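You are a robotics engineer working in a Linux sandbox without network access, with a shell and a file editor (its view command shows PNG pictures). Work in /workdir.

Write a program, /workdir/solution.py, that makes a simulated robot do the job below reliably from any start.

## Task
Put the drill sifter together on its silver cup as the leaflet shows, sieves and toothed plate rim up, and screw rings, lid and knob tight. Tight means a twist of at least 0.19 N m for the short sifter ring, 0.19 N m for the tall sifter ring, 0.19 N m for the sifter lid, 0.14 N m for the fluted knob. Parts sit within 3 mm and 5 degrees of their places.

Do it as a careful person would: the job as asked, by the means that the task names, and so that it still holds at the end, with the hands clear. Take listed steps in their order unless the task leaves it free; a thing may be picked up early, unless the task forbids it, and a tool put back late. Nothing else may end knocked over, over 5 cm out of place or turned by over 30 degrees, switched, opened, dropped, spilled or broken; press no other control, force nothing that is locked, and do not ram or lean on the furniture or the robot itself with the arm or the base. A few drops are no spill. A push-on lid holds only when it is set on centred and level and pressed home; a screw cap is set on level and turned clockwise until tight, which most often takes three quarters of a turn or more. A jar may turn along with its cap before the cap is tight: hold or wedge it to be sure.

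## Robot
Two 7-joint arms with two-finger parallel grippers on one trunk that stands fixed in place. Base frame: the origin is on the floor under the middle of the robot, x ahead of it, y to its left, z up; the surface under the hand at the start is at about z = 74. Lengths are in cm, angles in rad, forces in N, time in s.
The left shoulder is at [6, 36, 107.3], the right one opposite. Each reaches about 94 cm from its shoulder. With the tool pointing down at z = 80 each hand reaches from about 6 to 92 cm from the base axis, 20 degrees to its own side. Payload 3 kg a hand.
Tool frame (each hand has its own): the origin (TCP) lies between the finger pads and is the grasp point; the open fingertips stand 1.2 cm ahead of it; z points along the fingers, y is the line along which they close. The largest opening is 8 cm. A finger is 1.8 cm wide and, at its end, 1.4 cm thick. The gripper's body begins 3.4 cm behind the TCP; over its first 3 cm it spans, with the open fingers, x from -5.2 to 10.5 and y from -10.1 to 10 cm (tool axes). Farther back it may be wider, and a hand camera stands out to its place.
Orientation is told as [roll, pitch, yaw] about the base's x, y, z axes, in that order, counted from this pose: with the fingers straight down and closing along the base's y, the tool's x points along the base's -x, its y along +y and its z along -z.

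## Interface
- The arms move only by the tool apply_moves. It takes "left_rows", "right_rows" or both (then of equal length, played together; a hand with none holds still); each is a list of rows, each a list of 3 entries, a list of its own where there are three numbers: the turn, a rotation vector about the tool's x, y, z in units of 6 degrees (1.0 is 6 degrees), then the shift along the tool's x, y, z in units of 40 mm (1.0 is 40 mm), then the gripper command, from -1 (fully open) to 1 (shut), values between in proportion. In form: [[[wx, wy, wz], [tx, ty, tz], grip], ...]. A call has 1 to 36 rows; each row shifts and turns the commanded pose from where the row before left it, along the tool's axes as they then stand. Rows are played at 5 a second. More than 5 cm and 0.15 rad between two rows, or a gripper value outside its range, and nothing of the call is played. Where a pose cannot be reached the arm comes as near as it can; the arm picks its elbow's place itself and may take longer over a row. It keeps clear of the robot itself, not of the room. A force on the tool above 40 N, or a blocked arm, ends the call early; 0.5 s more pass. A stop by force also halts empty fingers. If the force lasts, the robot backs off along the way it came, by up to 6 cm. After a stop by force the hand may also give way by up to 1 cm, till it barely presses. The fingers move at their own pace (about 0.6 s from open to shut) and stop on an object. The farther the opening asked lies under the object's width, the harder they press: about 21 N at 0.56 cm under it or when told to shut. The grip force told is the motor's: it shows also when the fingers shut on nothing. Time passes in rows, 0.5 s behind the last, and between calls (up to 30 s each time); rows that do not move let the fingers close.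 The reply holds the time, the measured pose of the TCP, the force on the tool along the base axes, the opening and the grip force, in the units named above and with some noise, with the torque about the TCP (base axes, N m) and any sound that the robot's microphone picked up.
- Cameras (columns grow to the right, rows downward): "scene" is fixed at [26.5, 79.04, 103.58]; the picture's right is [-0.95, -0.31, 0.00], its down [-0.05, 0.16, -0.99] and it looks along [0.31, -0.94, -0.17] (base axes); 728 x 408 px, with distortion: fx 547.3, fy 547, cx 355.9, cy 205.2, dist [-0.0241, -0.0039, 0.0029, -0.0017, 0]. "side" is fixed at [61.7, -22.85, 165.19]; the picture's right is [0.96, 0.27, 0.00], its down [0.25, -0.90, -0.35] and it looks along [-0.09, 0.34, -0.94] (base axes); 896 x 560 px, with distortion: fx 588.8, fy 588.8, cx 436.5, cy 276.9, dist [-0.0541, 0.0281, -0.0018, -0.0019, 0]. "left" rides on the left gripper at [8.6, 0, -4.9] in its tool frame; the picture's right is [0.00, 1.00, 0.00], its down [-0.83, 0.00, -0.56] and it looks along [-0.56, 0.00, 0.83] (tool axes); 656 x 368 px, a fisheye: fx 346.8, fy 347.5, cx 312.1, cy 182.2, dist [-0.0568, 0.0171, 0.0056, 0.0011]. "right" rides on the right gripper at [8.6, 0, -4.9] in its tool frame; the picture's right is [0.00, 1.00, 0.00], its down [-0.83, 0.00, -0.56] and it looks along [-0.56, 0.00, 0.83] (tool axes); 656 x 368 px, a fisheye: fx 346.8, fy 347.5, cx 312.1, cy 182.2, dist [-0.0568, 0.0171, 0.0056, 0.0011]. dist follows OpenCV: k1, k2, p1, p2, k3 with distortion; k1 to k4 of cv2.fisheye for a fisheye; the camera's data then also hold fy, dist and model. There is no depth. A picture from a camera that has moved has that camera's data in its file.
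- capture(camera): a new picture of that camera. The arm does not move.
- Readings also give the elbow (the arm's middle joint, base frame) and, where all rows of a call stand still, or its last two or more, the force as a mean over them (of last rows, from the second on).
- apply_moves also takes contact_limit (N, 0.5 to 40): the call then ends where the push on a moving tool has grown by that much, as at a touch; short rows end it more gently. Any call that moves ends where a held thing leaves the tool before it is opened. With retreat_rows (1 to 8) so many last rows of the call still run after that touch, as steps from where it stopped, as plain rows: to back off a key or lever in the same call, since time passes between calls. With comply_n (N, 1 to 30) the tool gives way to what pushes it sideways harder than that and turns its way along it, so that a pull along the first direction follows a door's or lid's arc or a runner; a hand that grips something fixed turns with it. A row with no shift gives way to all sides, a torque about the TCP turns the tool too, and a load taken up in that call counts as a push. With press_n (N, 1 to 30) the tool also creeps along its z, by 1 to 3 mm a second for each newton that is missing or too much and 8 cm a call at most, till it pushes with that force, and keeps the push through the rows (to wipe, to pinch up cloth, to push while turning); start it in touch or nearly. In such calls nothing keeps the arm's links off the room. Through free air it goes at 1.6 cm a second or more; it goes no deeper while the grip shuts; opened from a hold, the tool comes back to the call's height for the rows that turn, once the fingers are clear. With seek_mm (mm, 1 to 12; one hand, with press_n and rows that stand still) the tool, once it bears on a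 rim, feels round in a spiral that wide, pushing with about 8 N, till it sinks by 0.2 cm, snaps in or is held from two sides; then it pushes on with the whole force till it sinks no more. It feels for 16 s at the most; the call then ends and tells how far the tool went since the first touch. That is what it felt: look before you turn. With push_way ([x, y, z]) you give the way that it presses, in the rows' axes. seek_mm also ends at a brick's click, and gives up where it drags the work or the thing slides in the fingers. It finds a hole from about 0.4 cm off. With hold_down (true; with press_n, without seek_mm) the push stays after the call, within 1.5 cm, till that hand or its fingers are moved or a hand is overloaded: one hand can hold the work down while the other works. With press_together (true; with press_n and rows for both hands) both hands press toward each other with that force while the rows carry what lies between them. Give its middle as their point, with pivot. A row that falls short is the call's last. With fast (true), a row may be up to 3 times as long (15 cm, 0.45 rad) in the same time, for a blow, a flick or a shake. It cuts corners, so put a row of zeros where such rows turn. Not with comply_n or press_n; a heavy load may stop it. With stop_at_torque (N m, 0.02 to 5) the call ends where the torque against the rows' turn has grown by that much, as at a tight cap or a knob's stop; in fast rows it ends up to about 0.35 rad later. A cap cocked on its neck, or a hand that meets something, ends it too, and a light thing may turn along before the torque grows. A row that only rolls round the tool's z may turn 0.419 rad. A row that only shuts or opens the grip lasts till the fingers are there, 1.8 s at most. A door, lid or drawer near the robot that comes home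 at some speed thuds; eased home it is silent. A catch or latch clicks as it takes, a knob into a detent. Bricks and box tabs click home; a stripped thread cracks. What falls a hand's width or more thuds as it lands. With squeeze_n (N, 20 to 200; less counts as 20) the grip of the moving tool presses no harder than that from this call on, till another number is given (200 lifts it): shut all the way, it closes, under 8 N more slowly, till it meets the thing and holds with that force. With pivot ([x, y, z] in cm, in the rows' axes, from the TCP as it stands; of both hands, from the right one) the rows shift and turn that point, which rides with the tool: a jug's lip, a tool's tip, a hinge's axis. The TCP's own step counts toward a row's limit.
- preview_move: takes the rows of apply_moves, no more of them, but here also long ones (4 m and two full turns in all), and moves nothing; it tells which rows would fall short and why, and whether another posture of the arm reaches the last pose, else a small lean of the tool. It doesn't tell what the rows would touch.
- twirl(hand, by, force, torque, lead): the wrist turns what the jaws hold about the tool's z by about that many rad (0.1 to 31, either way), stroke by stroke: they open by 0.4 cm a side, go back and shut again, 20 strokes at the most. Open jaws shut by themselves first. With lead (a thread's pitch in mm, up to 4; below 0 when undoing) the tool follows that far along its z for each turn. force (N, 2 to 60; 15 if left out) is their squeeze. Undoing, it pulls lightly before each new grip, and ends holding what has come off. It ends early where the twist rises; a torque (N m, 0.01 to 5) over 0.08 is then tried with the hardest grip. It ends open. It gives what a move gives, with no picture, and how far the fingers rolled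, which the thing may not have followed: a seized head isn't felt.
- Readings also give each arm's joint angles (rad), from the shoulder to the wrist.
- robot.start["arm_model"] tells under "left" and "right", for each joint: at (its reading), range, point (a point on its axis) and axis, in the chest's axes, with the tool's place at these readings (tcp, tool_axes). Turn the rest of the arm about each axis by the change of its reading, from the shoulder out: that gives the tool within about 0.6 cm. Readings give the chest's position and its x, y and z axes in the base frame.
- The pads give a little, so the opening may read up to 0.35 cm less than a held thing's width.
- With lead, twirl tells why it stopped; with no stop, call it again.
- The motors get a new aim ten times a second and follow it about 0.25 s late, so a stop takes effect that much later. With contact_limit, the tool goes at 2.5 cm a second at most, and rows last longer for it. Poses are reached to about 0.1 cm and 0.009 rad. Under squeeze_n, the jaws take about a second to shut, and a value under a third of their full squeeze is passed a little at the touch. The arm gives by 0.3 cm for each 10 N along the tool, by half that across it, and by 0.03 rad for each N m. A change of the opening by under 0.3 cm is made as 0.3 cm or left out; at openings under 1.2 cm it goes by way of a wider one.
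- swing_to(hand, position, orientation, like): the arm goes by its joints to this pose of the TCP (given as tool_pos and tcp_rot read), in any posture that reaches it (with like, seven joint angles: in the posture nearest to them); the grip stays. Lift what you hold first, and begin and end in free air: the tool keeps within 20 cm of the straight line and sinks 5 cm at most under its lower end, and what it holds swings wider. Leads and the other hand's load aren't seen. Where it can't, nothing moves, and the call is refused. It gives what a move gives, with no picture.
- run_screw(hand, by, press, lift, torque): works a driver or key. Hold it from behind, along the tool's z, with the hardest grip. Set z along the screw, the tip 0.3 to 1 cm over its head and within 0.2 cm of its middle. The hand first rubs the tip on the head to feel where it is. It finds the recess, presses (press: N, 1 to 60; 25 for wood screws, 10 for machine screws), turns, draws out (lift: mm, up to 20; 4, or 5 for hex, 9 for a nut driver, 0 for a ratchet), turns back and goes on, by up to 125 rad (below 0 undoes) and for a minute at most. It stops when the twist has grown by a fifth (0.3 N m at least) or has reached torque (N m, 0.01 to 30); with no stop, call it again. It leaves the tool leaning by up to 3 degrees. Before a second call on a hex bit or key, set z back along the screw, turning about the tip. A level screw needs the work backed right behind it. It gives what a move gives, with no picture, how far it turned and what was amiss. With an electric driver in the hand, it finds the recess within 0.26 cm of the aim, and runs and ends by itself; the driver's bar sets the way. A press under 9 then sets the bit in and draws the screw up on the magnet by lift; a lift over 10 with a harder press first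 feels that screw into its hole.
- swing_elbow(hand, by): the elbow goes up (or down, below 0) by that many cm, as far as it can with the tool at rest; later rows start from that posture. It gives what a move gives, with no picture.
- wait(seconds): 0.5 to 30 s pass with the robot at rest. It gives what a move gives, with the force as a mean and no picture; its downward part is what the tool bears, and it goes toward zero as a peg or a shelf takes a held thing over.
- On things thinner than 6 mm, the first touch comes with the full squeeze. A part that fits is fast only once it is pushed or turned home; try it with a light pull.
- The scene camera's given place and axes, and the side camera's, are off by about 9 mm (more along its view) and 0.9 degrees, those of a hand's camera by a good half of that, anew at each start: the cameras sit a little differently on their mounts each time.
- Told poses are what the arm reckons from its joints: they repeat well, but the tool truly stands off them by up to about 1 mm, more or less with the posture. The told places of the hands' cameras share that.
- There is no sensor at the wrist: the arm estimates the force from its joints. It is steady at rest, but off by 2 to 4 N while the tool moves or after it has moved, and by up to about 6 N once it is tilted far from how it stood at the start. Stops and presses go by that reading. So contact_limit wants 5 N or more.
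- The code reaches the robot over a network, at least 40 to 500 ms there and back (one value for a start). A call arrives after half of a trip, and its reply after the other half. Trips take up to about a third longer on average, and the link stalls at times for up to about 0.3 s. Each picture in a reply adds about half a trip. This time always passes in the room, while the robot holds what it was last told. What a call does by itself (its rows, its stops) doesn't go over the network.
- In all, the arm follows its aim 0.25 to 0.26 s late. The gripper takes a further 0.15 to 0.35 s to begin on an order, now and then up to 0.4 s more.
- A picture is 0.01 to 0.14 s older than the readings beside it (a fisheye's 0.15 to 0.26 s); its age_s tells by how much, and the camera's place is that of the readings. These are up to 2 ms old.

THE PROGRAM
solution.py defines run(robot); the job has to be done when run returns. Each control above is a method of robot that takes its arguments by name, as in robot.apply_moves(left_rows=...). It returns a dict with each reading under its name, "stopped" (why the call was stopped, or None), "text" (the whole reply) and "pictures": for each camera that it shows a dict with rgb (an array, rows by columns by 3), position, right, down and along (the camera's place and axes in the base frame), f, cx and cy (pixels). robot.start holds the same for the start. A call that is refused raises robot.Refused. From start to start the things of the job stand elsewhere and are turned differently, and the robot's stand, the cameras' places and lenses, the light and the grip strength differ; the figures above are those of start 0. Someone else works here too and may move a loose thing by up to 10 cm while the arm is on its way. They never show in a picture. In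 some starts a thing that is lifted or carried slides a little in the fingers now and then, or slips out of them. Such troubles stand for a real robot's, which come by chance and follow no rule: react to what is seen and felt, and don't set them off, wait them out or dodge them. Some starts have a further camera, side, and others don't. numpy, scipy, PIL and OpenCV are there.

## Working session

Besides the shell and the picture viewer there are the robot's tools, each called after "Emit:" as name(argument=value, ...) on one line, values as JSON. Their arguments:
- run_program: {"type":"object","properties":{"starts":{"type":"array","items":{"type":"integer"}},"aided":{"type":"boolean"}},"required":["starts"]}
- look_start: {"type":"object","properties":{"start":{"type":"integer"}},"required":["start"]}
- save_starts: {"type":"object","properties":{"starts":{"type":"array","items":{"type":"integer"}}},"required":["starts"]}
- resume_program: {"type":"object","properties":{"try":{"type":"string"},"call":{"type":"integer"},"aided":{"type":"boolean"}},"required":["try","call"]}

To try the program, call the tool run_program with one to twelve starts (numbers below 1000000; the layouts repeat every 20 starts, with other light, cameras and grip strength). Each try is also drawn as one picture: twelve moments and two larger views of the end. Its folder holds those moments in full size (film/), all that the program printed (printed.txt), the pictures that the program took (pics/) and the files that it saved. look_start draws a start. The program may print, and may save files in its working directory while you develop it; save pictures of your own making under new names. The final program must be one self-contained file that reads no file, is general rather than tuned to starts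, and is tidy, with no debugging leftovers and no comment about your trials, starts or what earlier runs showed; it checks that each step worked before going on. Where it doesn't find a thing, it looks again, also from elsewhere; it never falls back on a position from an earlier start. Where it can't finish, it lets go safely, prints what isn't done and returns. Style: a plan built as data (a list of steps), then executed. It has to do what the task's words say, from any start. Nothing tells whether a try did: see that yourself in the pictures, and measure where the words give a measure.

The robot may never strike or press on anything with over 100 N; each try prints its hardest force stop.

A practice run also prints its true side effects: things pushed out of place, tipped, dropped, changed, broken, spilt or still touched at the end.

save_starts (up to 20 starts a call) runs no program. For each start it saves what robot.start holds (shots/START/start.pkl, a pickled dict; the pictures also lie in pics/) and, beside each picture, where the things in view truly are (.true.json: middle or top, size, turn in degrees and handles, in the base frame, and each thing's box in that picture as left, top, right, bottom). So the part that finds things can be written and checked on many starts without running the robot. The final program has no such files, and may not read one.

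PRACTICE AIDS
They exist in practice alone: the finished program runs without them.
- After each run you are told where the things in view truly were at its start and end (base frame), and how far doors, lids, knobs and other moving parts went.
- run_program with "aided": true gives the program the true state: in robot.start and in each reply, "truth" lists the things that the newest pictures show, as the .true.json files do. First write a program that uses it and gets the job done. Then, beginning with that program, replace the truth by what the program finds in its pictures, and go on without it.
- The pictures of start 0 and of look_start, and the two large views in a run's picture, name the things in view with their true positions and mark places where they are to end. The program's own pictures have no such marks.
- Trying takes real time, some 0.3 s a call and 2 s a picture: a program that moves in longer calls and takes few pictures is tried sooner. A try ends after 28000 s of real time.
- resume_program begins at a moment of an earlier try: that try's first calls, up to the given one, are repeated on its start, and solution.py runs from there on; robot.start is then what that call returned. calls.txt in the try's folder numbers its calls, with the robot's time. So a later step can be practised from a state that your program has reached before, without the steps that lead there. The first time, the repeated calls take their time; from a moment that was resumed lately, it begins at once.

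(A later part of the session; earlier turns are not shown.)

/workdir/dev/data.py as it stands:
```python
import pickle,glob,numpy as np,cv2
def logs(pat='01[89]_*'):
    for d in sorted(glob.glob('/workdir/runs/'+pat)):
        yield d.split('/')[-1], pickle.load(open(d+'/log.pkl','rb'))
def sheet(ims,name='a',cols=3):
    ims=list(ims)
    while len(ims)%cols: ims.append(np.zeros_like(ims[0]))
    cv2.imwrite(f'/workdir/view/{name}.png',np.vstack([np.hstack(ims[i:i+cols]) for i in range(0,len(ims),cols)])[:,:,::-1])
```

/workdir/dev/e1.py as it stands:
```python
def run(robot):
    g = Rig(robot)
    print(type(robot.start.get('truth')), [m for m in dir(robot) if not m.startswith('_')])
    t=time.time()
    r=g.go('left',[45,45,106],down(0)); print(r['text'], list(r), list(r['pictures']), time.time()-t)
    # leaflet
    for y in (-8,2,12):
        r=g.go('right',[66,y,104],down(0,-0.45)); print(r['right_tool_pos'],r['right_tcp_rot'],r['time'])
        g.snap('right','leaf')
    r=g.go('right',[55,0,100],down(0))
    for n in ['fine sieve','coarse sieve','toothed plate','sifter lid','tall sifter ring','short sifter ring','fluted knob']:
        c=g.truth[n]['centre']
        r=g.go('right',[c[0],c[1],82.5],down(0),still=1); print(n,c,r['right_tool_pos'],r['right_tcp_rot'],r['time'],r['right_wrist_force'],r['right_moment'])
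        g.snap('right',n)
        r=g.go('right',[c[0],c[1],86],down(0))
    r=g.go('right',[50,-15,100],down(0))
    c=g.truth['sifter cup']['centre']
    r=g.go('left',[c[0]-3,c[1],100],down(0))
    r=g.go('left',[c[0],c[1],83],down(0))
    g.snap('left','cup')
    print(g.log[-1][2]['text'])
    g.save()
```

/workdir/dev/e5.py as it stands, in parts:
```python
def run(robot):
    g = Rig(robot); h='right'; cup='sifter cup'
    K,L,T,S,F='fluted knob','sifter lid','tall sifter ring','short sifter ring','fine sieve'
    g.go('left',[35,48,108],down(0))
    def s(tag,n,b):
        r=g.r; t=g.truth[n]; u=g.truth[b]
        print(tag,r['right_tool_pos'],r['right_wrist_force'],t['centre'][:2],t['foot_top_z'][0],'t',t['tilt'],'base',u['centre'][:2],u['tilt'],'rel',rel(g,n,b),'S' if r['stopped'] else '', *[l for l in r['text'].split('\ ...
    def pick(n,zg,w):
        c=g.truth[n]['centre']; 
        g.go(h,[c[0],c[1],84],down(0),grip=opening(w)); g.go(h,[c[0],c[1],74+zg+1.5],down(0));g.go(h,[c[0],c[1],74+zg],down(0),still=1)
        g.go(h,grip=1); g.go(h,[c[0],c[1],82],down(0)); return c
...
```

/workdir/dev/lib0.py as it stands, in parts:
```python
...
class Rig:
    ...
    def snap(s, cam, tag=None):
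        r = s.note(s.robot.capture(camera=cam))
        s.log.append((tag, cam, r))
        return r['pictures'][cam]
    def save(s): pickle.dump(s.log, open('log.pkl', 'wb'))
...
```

View /workdir/view/a.png

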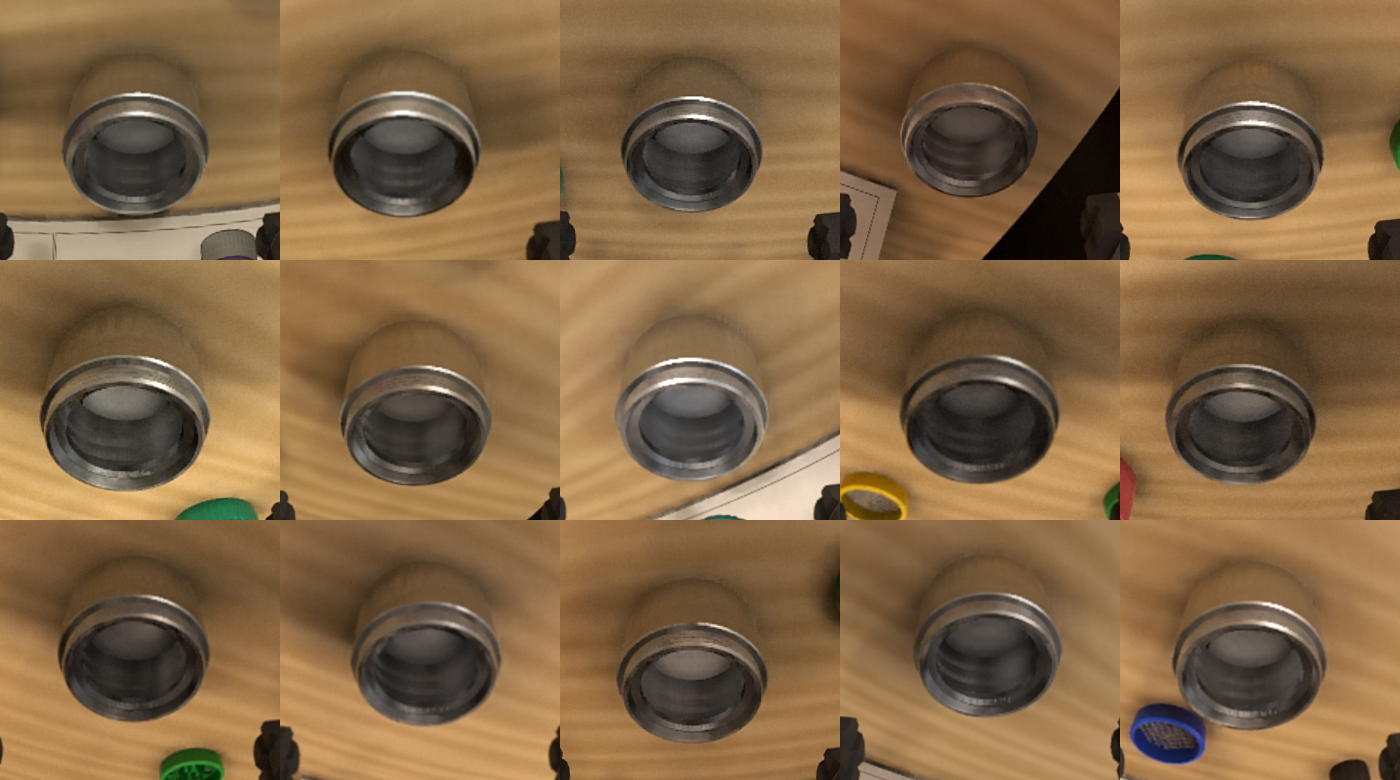

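```bash
cd /workdir; cat > dev/p1_head.py <<'E'
"""Assemble the drill sifter on its silver cup and screw it tight.

Lengths are in cm, angles in rad, forces in N. A part's place is the middle of its foot.
"""
from dataclasses import dataclass

import cv2
import numpy as np
from scipy.optimize import least_squares
from scipy.spatial.transform import Rotation

TABLE = 74.0
UP = np.array([0.0, 0.0, 1.0])


# ---------------------------------------------------------------- parts and plan

@dataclass(frozen=True)
class Part:
    name: str
    colour: str
    outline: tuple      # the cylinders that show in its colour: (radius, from height, to height)
    radius: float
    height: float
    hold: float         # height of the TCP over its foot when it is gripped
    seat: float         # height of its foot over the table in the finished sifter


CUP = Part('cup', 'silver', ((2.78, 3.3, 3.35), (2.47, 3.35, 4.08)), 2.8, 4.1, 2.6, 0.0)
FINE = Part('fine sieve', 'yellow', ((2.18, 0.02, 1.18),), 2.2, 1.2, 1.9, 3.6)
SHORT = Part('short ring', 'purple', ((2.79, 0.03, 2.35), (2.47, 2.35, 3.08)), 2.8, 3.1, 2.1, 3.4)
COARSE = Part('coarse sieve', 'blue', FINE.outline, 2.2, 1.2, 1.9, 6.0)
TALL = Part('tall ring', 'pink', ((2.79, 0.03, 3.35), (2.47, 3.35, 4.08)), 2.8, 4.1, 3.0, 5.8)
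PLATE = Part('toothed plate', 'green', FINE.outline, 2.2, 1.2, 1.9, 9.4)
LID = Part('lid', 'teal', ((2.79, 0.03, 1.95),), 2.8, 2.8, 1.7, 9.2)
KNOB = Part('knob', 'black', ((1.38, 0.03, 1.97),), 1.4, 2.0, 1.8, 11.15)
PARTS = (CUP, FINE, SHORT, COARSE, TALL, PLATE, LID, KNOB)
E
cat > dev/p2_vision.py <<'E'


# ---------------------------------------------------------------- seeing

WOOD_RGB = np.array([0.66, 0.50, 0.32], np.float32)
COLOURS = {  # hue, saturation and value ranges, once the table is balanced to WOOD_RGB
    'wood': ((20, 42), (0.36, 0.72), (0.28, 9)),
    'silver': ((0, 360), (0.0, 0.33), (0.06, 9)),
    'paper': ((0, 360), (0.0, 0.33), (0.45, 9)),
    'black': ((0, 360), (0.0, 0.42), (0.0, 0.34)),
    'yellow': ((38, 60), (0.66, 1), (0.10, 9)),
    'green': ((85, 138), (0.40, 1), (0.05, 9)),
    'teal': ((115, 195), (0.30, 1), (0.05, 9)),
    'blue': ((205, 250), (0.25, 1), (0.05, 9)),
    'purple': ((255, 333), (0.30, 1), (0.04, 9)),
    'pink': ((325, 372), (0.33, 1), (0.10, 9)),
}


def unit(v):
    return v / (np.linalg.norm(v, axis=-1, keepdims=True) + 1e-12)


def sample(image, pixels):
    """The image at the given pixels (an array of rows by columns by 2), 0 outside."""
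    return cv2.remap(image, np.ascontiguousarray(pixels, np.float32), None, cv2.INTER_LINEAR)


def leaning(lean):
    """The axes of a part that is tipped by this rotation vector about x and y."""
    return Rotation.from_rotvec([lean[0], lean[1], 0.0]).as_matrix()


@dataclass
class Sighting:
    foot: np.ndarray
    lean: np.ndarray
    cover: float        # the share of the outline's round that the picture bears out
    on_wood: float      # the share of that outline that has the table behind it


class View:
    """One picture of a hand's fisheye; mount corrects the camera's told place and axes."""

    def __init__(self, picture, mount):
        axes = np.array([picture['right'], picture['down'], picture['along']], float)
        self.origin = np.asarray(picture['position'], float) + mount[:3] @ axes
        self.axes = Rotation.from_rotvec(mount[3:]).as_matrix().T @ axes
        self.focal = np.array([picture['f'], picture.get('fy', picture['f'])])
        self.middle = np.array([picture['cx'], picture['cy']])
        self.angles = np.linspace(0, 1.5, 1500)
        self.radii = self.angles * np.polyval([*picture['dist'][3::-1], 1], self.angles ** 2)
        rgb = cv2.GaussianBlur(np.asarray(picture['rgb'], np.float32) / 255, (0, 0), 0.7)
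        wood = self.within(cv2.cvtColor(rgb, cv2.COLOR_RGB2HSV), ((15, 50), (0.35, 0.75), (0.3, 1)))
        if wood.mean() > 0.03:
            rgb = rgb * (WOOD_RGB / np.median(rgb[wood], axis=0))
        self.rgb = rgb.astype(np.float32)
        self.hsv = cv2.cvtColor(self.rgb, cv2.COLOR_RGB2HSV)
        self.masks, self.borders = {}, {}

    @staticmethod
    def within(hsv, ranges):
        (h0, h1), (s0, s1), (v0, v1) = ranges
        h, s, v = np.moveaxis(hsv, -1, 0)
        return ((h - h0) % 360 <= h1 - h0) & (s >= s0) & (s <= s1) & (v >= v0) & (v <= v1)

    def mask(self, colour):
        if colour not in self.masks:
            self.masks[colour] = self.within(self.hsv, COLOURS[colour]).astype(np.float32)
        return self.masks[colour]

    def pixels(self, points):
        q = (points - self.origin) @ self.axes.T
        angle = np.arctan2(np.hypot(q[..., 0], q[..., 1]), q[..., 2])
        radius = np.interp(angle, self.angles, self.radii)
        return self.middle + self.focal * unit(q[..., :2]) * radius[..., None]

    def rays(self, pixels):
        q = (pixels - self.middle) / self.focal
        angle = np.interp(np.linalg.norm(q, axis=-1), self.radii, self.angles)[..., None]
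        return np.concatenate([unit(q) * np.sin(angle), np.cos(angle)], -1) @ self.axes

    def from_above(self, colour, xs, ys, z):
        """Where the level plane at z shows this colour, on the grid of xs by ys."""
        x, y = np.meshgrid(xs, ys, indexing='ij')
        return sample(self.mask(colour), self.pixels(np.dstack([x, y, np.full_like(x, z)])))

    def border(self, colour):
        """The border of a colour: its points, to a fraction of a pixel, and outward normals."""
        if colour not in self.borders:
            soft = cv2.GaussianBlur(self.mask(colour), (0, 0), 1.5)
            solid = (cv2.GaussianBlur(self.mask(colour), (0, 0), 0.8) > 0.4).astype(np.uint8)
            edge = solid > cv2.erode(solid, cv2.getStructuringElement(cv2.MORPH_CROSS, (3, 3)))
            edge[:4] = edge[-4:] = edge[:, :4] = edge[:, -4:] = False
            points = np.argwhere(edge)[:30000, ::-1].astype(float)
            normals = -unit(np.stack([np.gradient(soft, axis=a)[edge][:30000] for a in (1, 0)], -1))
            if len(points):
                steps = np.arange(-2.5, 3.6, 0.5)
                across = sample(self.rgb, points[:, None] + steps[:, None] * normals[:, None])
                change = np.linalg.norm(across[:, 2:] - across[:, :-2], axis=-1)
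                weight = np.maximum(change - 0.7 * change.max(1, keepdims=True), 0) + 1e-9
                points = points + normals * (weight @ steps[1:-1] / weight.sum(1))[:, None]
            self.borders[colour] = points, normals
        return self.borders[colour]

    def outside(self, part, foot, lean, rays):
        """By how far each ray passes the part's outline; below 0 where it hits the part."""
        axes = leaning(lean)
        start, way = (self.origin - foot) @ axes, rays @ axes
        nearest = -(way[:, :2] @ start[:2]) / (way[:, 0] ** 2 + way[:, 1] ** 2 + 1e-12)
        gaps = []
        for radius, low, high in part.outline:
            ends = (np.array([[low], [high]]) - start[2]) / (way[:, 2] + 1e-12)
            point = start[:2] + np.clip(nearest, ends.min(0), ends.max(0))[:, None] * way[:, :2]
            slant = np.sqrt(way[:, 2] ** 2 / (way[:, 2] ** 2 + np.sum(way[:, :2] * unit(point), 1) ** 2))
            gaps.append((np.linalg.norm(point, axis=1) - radius) * slant)
        return np.min(gaps, axis=0)

    def fit(self, part, foot, spread, lean=(0.0, 0.0), gate=0.5):
        """Fit the part's outline near this pose; spread bounds x, y, z and the two leans."""
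        guess, spread = np.array([*foot, *lean], float), np.asarray(spread, float)
        points, normals = self.border(part.colour)
        rays = self.rays(points)
        near = np.abs(self.outside(part, guess[:3], guess[3:], rays)) < 2 * gate + 0.5
        points, normals, rays = points[near], normals[near], rays[near]
        beyond = self.rays(points + normals)
        pixel = np.linalg.norm(guess[:3] - self.origin) / self.focal[0]

        def gaps(change, which):
            pose = guess + change * spread
            return self.outside(part, pose[:3], pose[3:], which)

        change = np.zeros(5)
        for width in (gate, gate * 0.6, gate * 0.35, gate * 0.2, 0, 0):
            width = max(width, 1.5 * pixel)
            gap = gaps(change, rays)
            used = (np.abs(gap) < width) & (gaps(change, beyond) - gap > 0.6 * pixel)
            if used.sum() < 12:
                return Sighting(guess[:3], guess[3:], 0.0, 0.0)
            change = least_squares(
                lambda c: np.r_[np.arcsinh(2 * gaps(c, rays[used]) / width) * width / pixel / 4, c],
                change, method='lm', diff_step=None, max_nfev=40).x
        pose = guess + change * spread
        middle = pose[:3] + leaning(pose[3:])[:, 2] * (part.outline[0][1] + part.outline[-1][2]) / 2
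        spokes = points[used] - self.pixels(middle)
        sectors = np.bincount((np.arctan2(*spokes.T) % (2 * np.pi) / (2 * np.pi) * 24).astype(int))
        enough = 0.4 * np.linalg.norm(spokes, axis=1).mean() * 2 * np.pi / 24
        behind = sample(self.mask('wood'), (points + 4 * normals)[None, used])
        return Sighting(pose[:3], pose[3:], np.minimum(sectors / enough, 1).sum() / 24, behind.mean())

    def find(self, part, z, near=(57, 0), within=(40, 55), taken=()):
        """The best sighting of the part upright with its foot at height z, or None."""
        cell = 0.2
        xs, ys = (np.arange(m - w, m + w, cell) for m, w in zip(near, within))
        radius, _, top = part.outline[-1]
        seen = self.from_above(part.colour, xs, ys, z + top)
        r = np.hypot(*np.mgrid[-22:23, -22:23]) * cell
        rim = (r < radius) & (r > (radius - 0.35 if part.colour not in ('silver', 'black') else -1))
        around = (r > part.radius + 0.3) & (r < part.radius + 1.2)
        score = cv2.filter2D(seen, -1, (rim / rim.sum() - around / around.sum()).astype(np.float32),
                             borderType=cv2.BORDER_CONSTANT)
        for x, y in taken:
            score[np.hypot(xs[:, None] - x, ys - y) < 3] = 0
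        found = []
        for _ in range(4):
            i, j = np.unravel_index(score.argmax(), score.shape)
            if score[i, j] < 0.15:
                break
            score[np.hypot(xs[:, None] - xs[i], ys - ys[j]) < radius] = 0
            found.append(self.fit(part, (xs[i], ys[j], z), (1, 1, 0.3, 0, 0), gate=0.7))
        return found
E
cat > dev/t1.py <<'E'
import sys,time; sys.path.insert(0,'/workdir/dev')
from data import *
exec(open('/workdir/dev/p1_head.py').read()+open('/workdir/dev/p2_vision.py').read())
NAME={CUP:'sifter cup',FINE:'fine sieve',SHORT:'short sifter ring',COARSE:'coarse sieve',TALL:'tall sifter ring',PLATE:'toothed plate',LID:'sifter lid',KNOB:'fluted knob'}
BY={v:k for k,v in NAME.items()}
if __name__=='__main__':
  good={p:[] for p in PARTS}; bad={p:[] for p in PARTS}; t0=time.time()
  for n,L in logs():
    T={}
    for t,c,r in L[::-1]: T.update({a['name']:a for a in r['truth']})
    for t,c,r in L[:2]:
        v=View(r['pictures'][c],np.zeros(6))
        for p in PARTS:
            F=v.find(p,TABLE); tr=np.array(T[NAME[p]]['centre'][:2]); ok=False
            for s in F:
                d=np.linalg.norm(s.foot[:2]-tr)
                if d<2 and not ok: good[p].append((s.cover,s.on_wood,d,s.foot[2]-74)); ok=True
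                elif d>=2 and s.cover>.5 and s.on_wood>.3: bad[p].append((n[4:],c[0],round(s.cover,2),round(float(s.on_wood),2),np.round(s.foot[:2]).tolist()))
                if d<2 and s.cover<.7: print('  weak',n,c,p.name,round(s.cover,2),v.pixels(np.r_[tr,75]).round())
            if not ok: print('miss',n,c,p.name,v.pixels(np.r_[tr,75]).round())
  print(time.time()-t0)
  for p in PARTS:
    print(p.name,len(good[p]),np.percentile(good[p],[0,15,50,100],axis=0).T.round(2).tolist()); print('   bad',len(bad[p]),sorted(bad[p],key=lambda b:-b[2])[:4])
E
python dev/t1.py
```

```text
  weak 018_start1 left fine sieve 0.64 [ 46. 180.]
  weak 018_start1 left short ring 0.64 [142. 179.]
  weak 018_start1 left tall ring 0.67 [331. 174.]
  weak 018_start1 right fine sieve 0.49 [258. 180.]
  weak 018_start1 right short ring 0.66 [414. 179.]
  weak 018_start15 left cup 0.65 [ 39. 251.]
  weak 018_start15 left fine sieve 0.45 [108. 257.]
  weak 018_start15 left short ring 0.62 [292. 225.]
  weak 018_start15 left knob 0.69 [142. 219.]
  weak 018_start15 right fine sieve 0.61 [344. 266.]
  weak 018_start15 right short ring 0.62 [532. 216.]
  weak 018_start15 right short ring 0.59 [532. 216.]
  weak 018_start15 right lid 0.64 [321. 214.]
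  weak 018_start15 right knob 0.69 [406. 218.]
  weak 018_start3 left fine sieve 0.45 [257. 311.]
  weak 018_start3 left short ring 0.69 [119. 270.]
  weak 018_start3 left tall ring 0.56 [435. 316.]
  weak 018_start3 left knob 0.65 [368. 239.]
  weak 018_start3 right fine sieve 0.21 [485. 300.]
  weak 018_start3 right short ring 0.69 [351. 281.]
  weak 018_start3 right coarse sieve 0.65 [491. 201.]
  weak 018_start3 right toothed plate 0.66 [614. 199.]
  weak 018_start3 right toothed plate 0.28 [614. 199.]
  weak 018_start3 right knob 0.58 [571. 227.]
  weak 018_start7 left fine sieve 0.46 [ 87. 172.]
  weak 018_start7 left lid 0.7 [139. 151.]
  weak 018_start7 right fine sieve 0.48 [338. 170.]
  weak 018_start7 right short ring 0.67 [576. 137.]
  weak 018_start7 right lid 0.62 [416. 149.]
  weak 018_start7 right knob 0.66 [473. 248.]
  weak 019_start20 left fine sieve 0.0 [ 87. 258.]
  weak 019_start20 left short ring 0.49 [299. 190.]
  weak 019_start20 left coarse sieve 0.44 [148. 270.]
  weak 019_start20 left tall ring 0.52 [155. 210.]
  weak 019_start20 left toothed plate 0.65 [222. 270.]
  weak 019_start20 left lid 0.52 [ 98. 195.]
  weak 019_start20 left knob 0.67 [349. 133.]
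miss 019_start20 right cup [559. 260.]
  weak 019_start20 right fine sieve 0.62 [311. 272.]
  weak 019_start20 right tall ring 0.65 [424. 211.]
  weak 019_start20 right knob 0.67 [574. 144.]
  weak 019_start22 left fine sieve 0.4 [435. 182.]
  weak 019_start22 left short ring 0.67 [137. 242.]
  weak 019_start22 left short ring 0.58 [137. 242.]
  weak 019_start22 left knob 0.61 [445. 237.]
  weak 019_start22 right fine sieve 0.41 [610. 181.]
  weak 019_start22 right short ring 0.66 [393. 246.]
  weak 019_start22 right knob 0.58 [609. 222.]
  weak 019_start24 left fine sieve 0.46 [276. 192.]
  weak 019_start24 left short ring 0.58 [146. 190.]
  weak 019_start24 left lid 0.58 [132. 252.]
  weak 019_start24 left knob 0.65 [237. 239.]
  weak 019_start24 right fine sieve 0.48 [529. 189.]
  weak 019_start24 right knob 0.66 [493. 232.]
  weak 019_start26 left fine sieve 0.57 [ 94. 172.]
  weak 019_start26 left short ring 0.67 [157. 253.]
  weak 019_start26 left short ring 0.58 [157. 253.]
  weak 019_start26 right fine sieve 0.46 [347. 172.]
  weak 019_start26 right short ring 0.29 [411. 257.]
  weak 019_start26 right coarse sieve 0.68 [525. 151.]
  weak 019_start28 left fine sieve 0.35 [278.  83.]
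  weak 019_start28 left short ring 0.64 [204.  92.]
  weak 019_start28 left coarse sieve 0.54 [432.  72.]
  weak 019_start28 left tall ring 0.53 [436. 172.]
  weak 019_start28 left lid 0.54 [125. 159.]
  weak 019_start28 left knob 0.62 [ 85. 105.]
  weak 019_start28 right fine sieve 0.33 [539. 101.]
  weak 019_start28 right short ring 0.67 [487. 100.]
  weak 019_start28 right lid 0.64 [398. 159.]
  weak 019_start29 left fine sieve 0.56 [149. 269.]
  weak 019_start29 left short ring 0.7 [ 83. 269.]
  weak 019_start29 left lid 0.66 [327. 211.]
  weak 019_start29 left knob 0.66 [394. 251.]
  weak 019_start29 right fine sieve 0.51 [396. 273.]
miss 019_start29 right coarse sieve [583. 268.]
  weak 019_start29 right tall ring 0.27 [529. 281.]
  weak 019_start29 right knob 0.62 [583. 234.]
  weak 019_start30 left fine sieve 0.32 [235. 179.]
  weak 019_start30 left short ring 0.67 [145. 263.]
  weak 019_start30 left short ring 0.58 [145. 263.]
  weak 019_start30 left knob 0.62 [136. 199.]
  weak 019_start30 right fine sieve 0.46 [502. 178.]
  weak 019_start30 right short ring 0.39 [393. 268.]
  weak 019_start30 right tall ring 0.57 [469. 277.]
  weak 019_start30 right tall ring 0.62 [469. 277.]
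  weak 019_start30 right lid 0.61 [298. 236.]
  weak 019_start30 right knob 0.69 [403. 199.]
  weak 019_start32 left fine sieve 0.53 [ 89. 255.]
  weak 019_start32 left short ring 0.67 [223. 182.]
  weak 019_start32 left tall ring 0.69 [358. 187.]
  weak 019_start32 left knob 0.62 [312. 274.]
  weak 019_start32 right fine sieve 0.47 [313. 269.]
  weak 019_start32 right short ring 0.67 [493. 184.]
  weak 019_start32 right coarse sieve 0.68 [536. 294.]
  weak 019_start32 right toothed plate 0.6 [452. 276.]
  weak 019_start32 right lid 0.6 [256. 207.]
  weak 019_start32 right knob 0.58 [535. 260.]
  weak 019_start33 left fine sieve 0.46 [204.  95.]
  weak 019_start33 left short ring 0.12 [258. 258.]
  weak 019_start33 left coarse sieve 0.48 [328. 183.]
  weak 019_start33 left lid 0.58 [221. 178.]
  weak 019_start33 right fine sieve 0.48 [487. 100.]
  weak 019_start33 right short ring 0.67 [502. 249.]
  weak 019_start33 right short ring 0.58 [502. 249.]
  weak 019_start33 right coarse sieve 0.49 [559. 181.]
  weak 019_start33 right knob 0.62 [531. 162.]
  weak 019_start34 left fine sieve 0.54 [148. 179.]
  weak 019_start34 left short ring 0.62 [200. 255.]
  weak 019_start34 right fine sieve 0.57 [422. 181.]
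  weak 019_start34 right short ring 0.51 [454. 255.]
  weak 019_start34 right tall ring 0.69 [539. 300.]
  weak 019_start34 right toothed plate 0.6 [578. 199.]
miss 019_start34 right knob [472. 313.]
  weak 019_start36 left fine sieve 0.54 [ 79. 300.]
  weak 019_start36 left short ring 0.62 [128. 154.]
  weak 019_start36 left short ring 0.12 [128. 154.]
  weak 019_start36 left lid 0.58 [196. 212.]
  weak 019_start36 right fine sieve 0.48 [272. 324.]
  weak 019_start36 right coarse sieve 0.64 [549. 119.]
miss 019_start36 right knob [463. 284.]
  weak 019_start38 left fine sieve 0.49 [ 75. 254.]
  weak 019_start38 left knob 0.7 [224. 269.]
  weak 019_start38 right fine sieve 0.53 [284. 270.]
  weak 019_start38 right short ring 0.67 [551. 147.]
  weak 019_start38 right lid 0.6 [200. 191.]
  weak 019_start38 right knob 0.62 [470. 264.]
31.442883491516113
cup 31 [[0.65, 0.75, 0.94, 1.0], [0.9, 1.0, 1.0, 1.0], [0.08, 0.2, 0.67, 1.45], [-0.4, -0.21, -0.06, 0.45]]
   bad 2 [('start20', 'r', np.float64(0.99), 0.65, [65.0, 27.0]), ('start38', 'r', np.float64(0.52), 0.41, [37.0, 10.0])]
fine sieve 32 [[0.0, 0.38, 0.48, 0.64], [0.0, 1.0, 1.0, 1.0], [0.15, 0.38, 0.62, 1.56], [-0.05, -0.04, -0.02, 0.03]]
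   bad 0 []
short ring 32 [[0.49, 0.64, 0.67, 1.0], [0.64, 1.0, 1.0, 1.0], [0.06, 0.17, 0.56, 1.67], [-0.24, -0.07, -0.0, 0.14]]
   bad 0 []
coarse sieve 31 [[0.44, 0.65, 0.94, 1.0], [0.69, 0.98, 1.0, 1.0], [0.18, 0.23, 0.78, 1.54], [-0.27, -0.15, -0.07, 0.21]]
   bad 1 [('start29', 'r', np.float64(1.0), 1.0, [69.0, 34.0])]
tall ring 32 [[0.52, 0.68, 0.98, 1.0], [0.41, 0.86, 1.0, 1.0], [0.02, 0.21, 0.81, 1.55], [-0.48, -0.22, -0.07, 0.3]]
   bad 2 [('start38', 'l', np.float64(0.73), 1.0, [46.0, 18.0]), ('start29', 'l', np.float64(0.61), 1.0, [66.0, -21.0])]
toothed plate 32 [[0.6, 0.9, 1.0, 1.0], [0.78, 1.0, 1.0, 1.0], [0.13, 0.21, 0.67, 1.49], [-0.35, -0.24, -0.16, 0.02]]
   bad 0 []
lid 32 [[0.52, 0.59, 0.78, 1.0], [0.7, 0.98, 1.0, 1.0], [0.08, 0.27, 0.6, 1.88], [-0.32, -0.24, -0.12, 0.17]]
   bad 0 []
knob 30 [[0.58, 0.62, 0.67, 1.0], [1.0, 1.0, 1.0, 1.0], [0.05, 0.32, 0.62, 1.92], [-0.1, -0.05, -0.01, 0.02]]
   bad 11 [('start1', 'r', np.float64(0.78), 0.33, [46.0, 11.0]), ('start22', 'r', np.float64(0.75), 0.98, [66.0, 21.0]), ('start1', 'r', np.float64(0.74), 0.47, [54.0, 7.0]), ('start30', 'r', np.float64(0.71), 1.0, [69.0, 28.0])]
```

```bash
cd /workdir; cat > dev/t2.py <<'E'
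from t1 import *
def overlay(v,p,s,half=40,zoom=4):
    c=v.pixels(s.foot+UP*p.height/2); 
    gx,gy=np.meshgrid((np.arange(2*half*zoom)+.5)/zoom-half+c[0],(np.arange(2*half*zoom)+.5)/zoom-half+c[1])
    px=np.dstack([gx,gy]); im=np.clip(sample(v.rgb,px)*300,0,255).astype(np.uint8)
    o=(v.outside(p,s.foot,s.lean,v.rays(px.reshape(-1,2))).reshape(gx.shape)<0).astype(np.uint8)
    im[o>cv2.erode(o,None)]=255
    for q in v.border(p.colour)[0]:
        u=((q-c+half)*zoom-.5).round().astype(int)
        if 0<=u[0]<im.shape[1] and 0<=u[1]<im.shape[0]: cv2.circle(im,tuple(u.tolist()),1,(0,255,255) if p.colour not in('teal','green') else (255,0,0),-1)
    cv2.putText(im,f'{s.cover:.2f}',(5,15),0,.5,(255,255,255)); return im
if __name__=='__main__':
  ims=[]
  for n,L in logs('019_start2[08]'):
    T={a['name']:a for a in L[-1][2]['truth']};T.update({a['name']:a for a in L[0][2]['truth']})
    t,c,r=L[0]; v=View(r['pictures'][c],np.zeros(6))
    for p in PARTS:
        F=v.find(p,TABLE,T[NAME[p]]['centre'][:2],(5,5))
        ims.append(overlay(v,p,F[0],32,4))
  sheet(ims,'a',4)
E
cd dev; python t2.py
```

```text
(no output)
```

View /workdir/view/a.png

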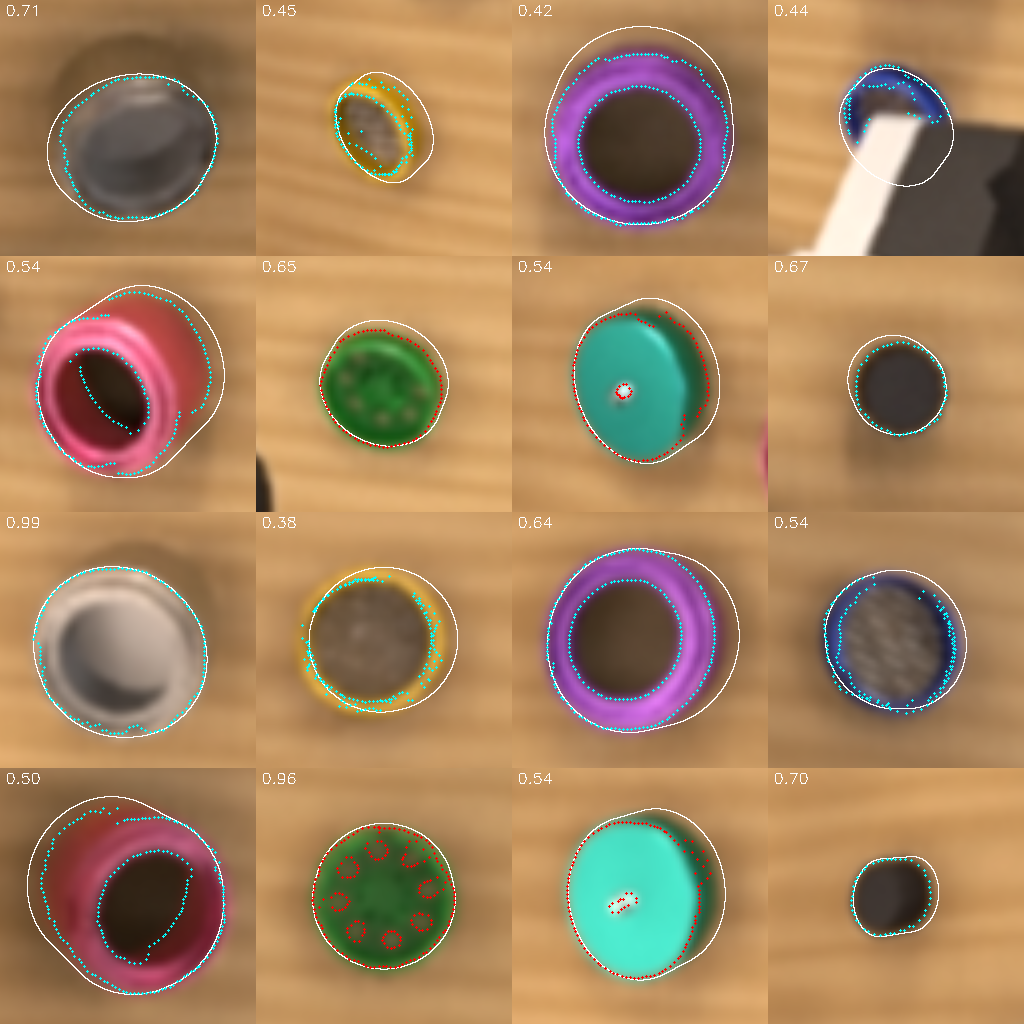

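```bash
cd /workdir/dev; cat > t3.py <<'E'
from t2 import *
ims=[]
for n,L in logs('019_start2[08]'):
    seen=set()
    for t,c,r in L[2:][::-1]:
        nm=t.split(' ',1)[1]
        if nm in seen: continue
        seen.add(nm); p=BY[nm]
        T={a['name']:a for a in r['truth']}
        v=View(r['pictures'][c],np.zeros(6))
        F=v.find(p,TABLE,T[nm]['centre'][:2],(6,6))
        s=v.fit(p,F[0].foot,(1,1,1,0,0),gate=.6)
        ims.append(overlay(v,p,s,96,2))
sheet(ims,'a',4)
E
python t3.py
```

```text
(no output)
```

View /workdir/view/a.png

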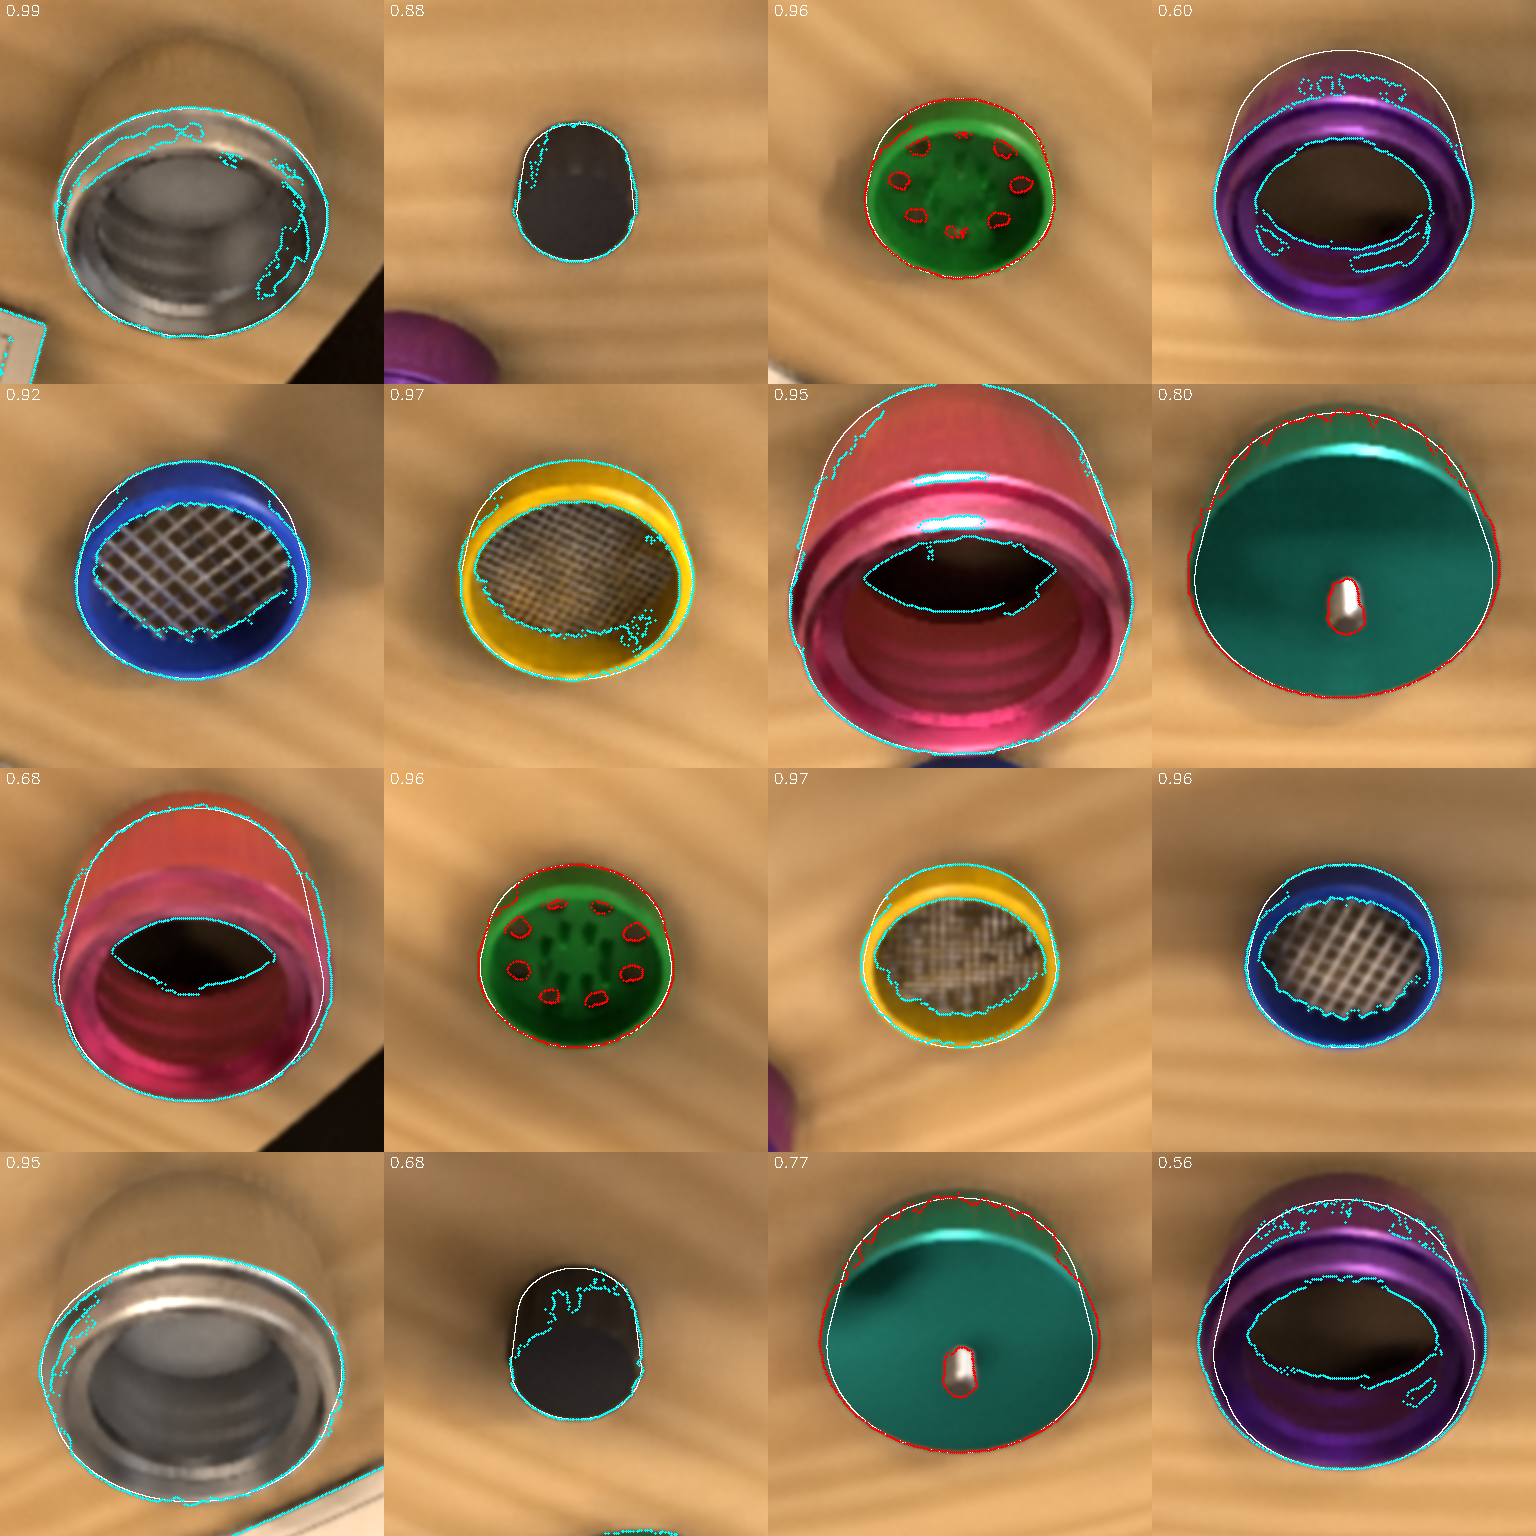

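```bash
cd /workdir/dev; python - <<'E'
s=open('p2_vision.py').read()
a=s.index('COLOURS = {'); b=s.index('def unit')
s=s[:a]+'''# Hue, saturation and value ranges once the table is balanced to WOOD_RGB. The first range
# tells a part from the others; the rest take in its wall, which mirrors the wood.
COLOURS = {
    'wood': [((20, 42), (0.36, 0.72), (0.28, 9))],
    'paper': [((0, 360), (0.0, 0.33), (0.45, 9))],
    'silver': [((0, 360), (0.0, 0.33), (0.04, 9))],
    'black': [((0, 360), (0.0, 0.33), (0.0, 0.42)), ((-30, 60), (0.0, 1), (0.0, 0.2))],
    'yellow': [((37, 60), (0.60, 1), (0.10, 9))],
    'green': [((85, 138), (0.35, 1), (0.05, 9)), ((55, 145), (0.25, 1), (0.02, 9))],
    'teal': [((145, 195), (0.30, 1), (0.05, 9)), ((55, 200), (0.15, 1), (0.02, 9))],
    'blue': [((205, 250), (0.20, 1), (0.05, 9)), ((195, 262), (0.10, 1), (0.02, 9))],
    'purple': [((255, 320), (0.25, 1), (0.04, 9)), ((250, 368), (0.20, 1), (0.02, 9))],
    'pink': [((325, 365), (0.25, 1), (0.10, 9)), ((320, 380), (0.25, 1), (0.05, 9))],
}


'''+s[b:]
a=s.index('    def mask('); b=s.index('    def pixels')
s=s[:a]+'''    def mask(self, colour, walls=False):
        ranges = COLOURS[colour] if walls else COLOURS[colour][:1]
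        return np.any([self.within(self.hsv, r) for r in ranges], axis=0).astype(np.float32)

'''+s[b:]
s=s.replace("self.masks, self.borders = {}, {}","self.borders = {}")
s=s.replace("""            soft = cv2.GaussianBlur(self.mask(colour), (0, 0), 1.5)
            solid = (cv2.GaussianBlur(self.mask(colour), (0, 0), 0.8) > 0.4).astype(np.uint8)
""","""            soft = cv2.GaussianBlur(self.mask(colour, walls=True), (0, 0), 1.3)
            solid = (soft > 0.5).astype(np.uint8)
""")
s=s.replace("""        behind = sample(self.mask('wood'), (points + 4 * normals)[None, used])
""","").replace(", behind.mean())",")").replace("guess[3:], 0.0, 0.0)","guess[3:], 0.0)").replace("    on_wood: float      # the share of that outline that has the table behind it\n","")
a=s.index('    def find(')
s=s[:a]+'''    def find(self, part, z, near=(57, 0), within=(40, 55), taken=()):
        """How well the likeliest place matches the part upright at height z, and that place."""
        cell = 0.2
        xs, ys = (np.arange(m - w, m + w, cell) for m, w in zip(near, within))
        radius, _, top = part.outline[-1]
        r = np.hypot(*np.mgrid[-28:29, -28:29]) * cell

        def share(colour, inner, outer):
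            band = ((r >= inner) & (r < outer)).astype(np.float32)
            return cv2.filter2D(self.from_above(colour, xs, ys, z + top), -1, band / band.sum(),
                                borderType=cv2.BORDER_CONSTANT)

        inner = 0 if part in (CUP, LID, KNOB) else radius - 0.3
        score = share(part.colour, inner, radius) - share(part.colour, part.radius + 0.3, part.radius + 1.2)
        score *= np.minimum(share('wood', part.radius + 0.8, part.radius + 2.5) / 0.4, 1)
        for place in taken:
            score[np.hypot(xs[:, None] - place[0], ys - place[1]) < 3] = 0
        i, j = np.unravel_index(score.argmax(), score.shape)
        return score[i, j], np.array([xs[i], ys[j], z])
'''
open('p2_vision.py','w').write(s)
s=open('t1.py').read()
a=s.index("if __name__")
s=s[:a]+'''if __name__=='__main__':
  good={p:[] for p in PARTS}; bad={p:[] for p in PARTS}; t0=time.time()
  for n,L in logs():
    T={}
    for t,c,r in L[::-1]: T.update({a['name']:a for a in r['truth']})
    for t,c,r in L[:2]:
        v=View(r['pictures'][c],np.zeros(6))
        for p in PARTS:
            tr=np.array(T[NAME[p]]['centre'][:2])
            sc,f=v.find(p,TABLE,tr,(8,8),[T[NAME[q]]['centre'] for q in PARTS if q!=p]); good[p].append((sc,np.linalg.norm(f[:2]-tr)))
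            if sc<.4: print('weak',n,c,p.name,round(sc,2),v.pixels(np.r_[tr,75]).round())
            sc,f=v.find(p,TABLE,taken=[f]); bad[p].append((round(float(sc),2),n[9:],c[0],np.round(f[:2]).tolist(),[q.name for q in PARTS if np.linalg.norm(f[:2]-T[NAME[q]]['centre'][:2])<4.5]))
  print(time.time()-t0)
  for p in PARTS:
    print(p.name,np.percentile(good[p],[0,15,50,100],axis=0).T.round(2).tolist()); print('   bad',sorted(bad[p])[::-1][:4], [b for b in sorted(bad[p])[::-1] if not b[-1]][:1])
'''
open('t1.py','w').write(s)
s=open('t3.py').read().replace("F=v.find","_,f=v.find").replace("F[0].foot","f").replace('(6,6)','(9,9)')
open('t3.py','w').write(s)
E
python t1.py; python t3.py
```

```text
weak 018_start3 left tall ring 0.36 [435. 316.]
weak 018_start3 right fine sieve 0.29 [485. 300.]
weak 019_start33 left coarse sieve 0.28 [328. 183.]
weak 019_start33 right coarse sieve 0.39 [559. 181.]
weak 019_start34 right knob 0.11 [472. 313.]
30.728896141052246
cup [[0.9, 0.98, 1.0, 1.0], [0.0, 0.43, 0.72, 2.0]]
   bad [(0.82, '33', 'r', [50.0, 18.0], ['coarse sieve']), (0.82, '28', 'r', [27.0, -52.0], []), (0.74, '33', 'l', [32.0, -28.0], []), (0.74, '28', 'l', [28.0, -27.0], [])] [(0.82, '28', 'r', [27.0, -52.0], [])]
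fine sieve [[0.29, 0.87, 0.93, 0.99], [0.2, 0.28, 0.62, 2.41]]
   bad [(0.29, '22', 'r', [64.0, -44.0], []), (0.28, '7', 'r', [58.0, -48.0], []), (0.27, '28', 'r', [52.0, -50.0], []), (0.17, '7', 'l', [51.0, -18.0], ['fine sieve'])] [(0.29, '22', 'r', [64.0, -44.0], [])]
short ring [[0.97, 0.99, 1.0, 1.0], [0.0, 0.45, 0.63, 1.44]]
   bad [(0.22, '32', 'l', [70.0, 20.0], ['coarse sieve']), (0.21, '29', 'r', [67.0, 31.0], ['coarse sieve']), (0.2, '3', 'l', [62.0, -9.0], []), (0.19, '29', 'l', [63.0, -17.0], ['short ring'])] [(0.2, '3', 'l', [62.0, -9.0], [])]
coarse sieve [[0.28, 0.53, 0.75, 0.95], [0.2, 0.28, 0.86, 1.98]]
   bad [(0.17, '20', 'l', [60.0, -3.0], []), (0.16, '30', 'r', [67.0, 26.0], ['coarse sieve']), (0.15, '7', 'r', [53.0, 19.0], ['coarse sieve']), (0.15, '34', 'l', [63.0, -4.0], ['coarse sieve'])] [(0.17, '20', 'l', [60.0, -3.0], [])]
tall ring [[0.36, 0.67, 0.86, 1.0], [0.0, 0.36, 0.95, 3.23]]
   bad [(0.68, '29', 'l', [64.0, -17.0], ['short ring']), (0.66, '30', 'l', [62.0, -5.0], ['short ring']), (0.65, '33', 'r', [60.0, 9.0], ['short ring']), (0.63, '20', 'r', [50.0, 15.0], ['short ring'])] [(0.55, '3', 'r', [70.0, 32.0], [])]
toothed plate [[0.5, 0.75, 0.87, 0.96], [0.2, 0.28, 0.68, 1.84]]
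   bad [(0.38, '32', 'l', [54.0, -26.0], ['lid']), (0.37, '30', 'l', [59.0, -19.0], ['lid']), (0.37, '26', 'l', [46.0, -25.0], ['lid']), (0.35, '38', 'l', [52.0, -31.0], ['lid'])] []
lid [[0.87, 0.92, 0.95, 0.99], [0.0, 0.28, 0.81, 2.06]]
   bad [(0.67, '7', 'r', [59.0, -53.0], []), (0.6, '38', 'r', [50.0, -53.0], []), (0.59, '1', 'r', [41.0, -53.0], []), (0.58, '36', 'r', [50.0, -52.0], [])] [(0.67, '7', 'r', [59.0, -53.0], [])]
knob [[0.11, 0.63, 0.7, 0.87], [0.2, 0.36, 0.72, 7.0]]
   bad [(0.89, '32', 'l', [57.0, -8.0], ['cup']), (0.85, '34', 'l', [65.0, -6.0], ['coarse sieve']), (0.84, '38', 'l', [63.0, -6.0], ['coarse sieve']), (0.83, '29', 'l', [54.0, -6.0], ['cup'])] [(0.69, '22', 'r', [39.0, -51.0], [])]
```

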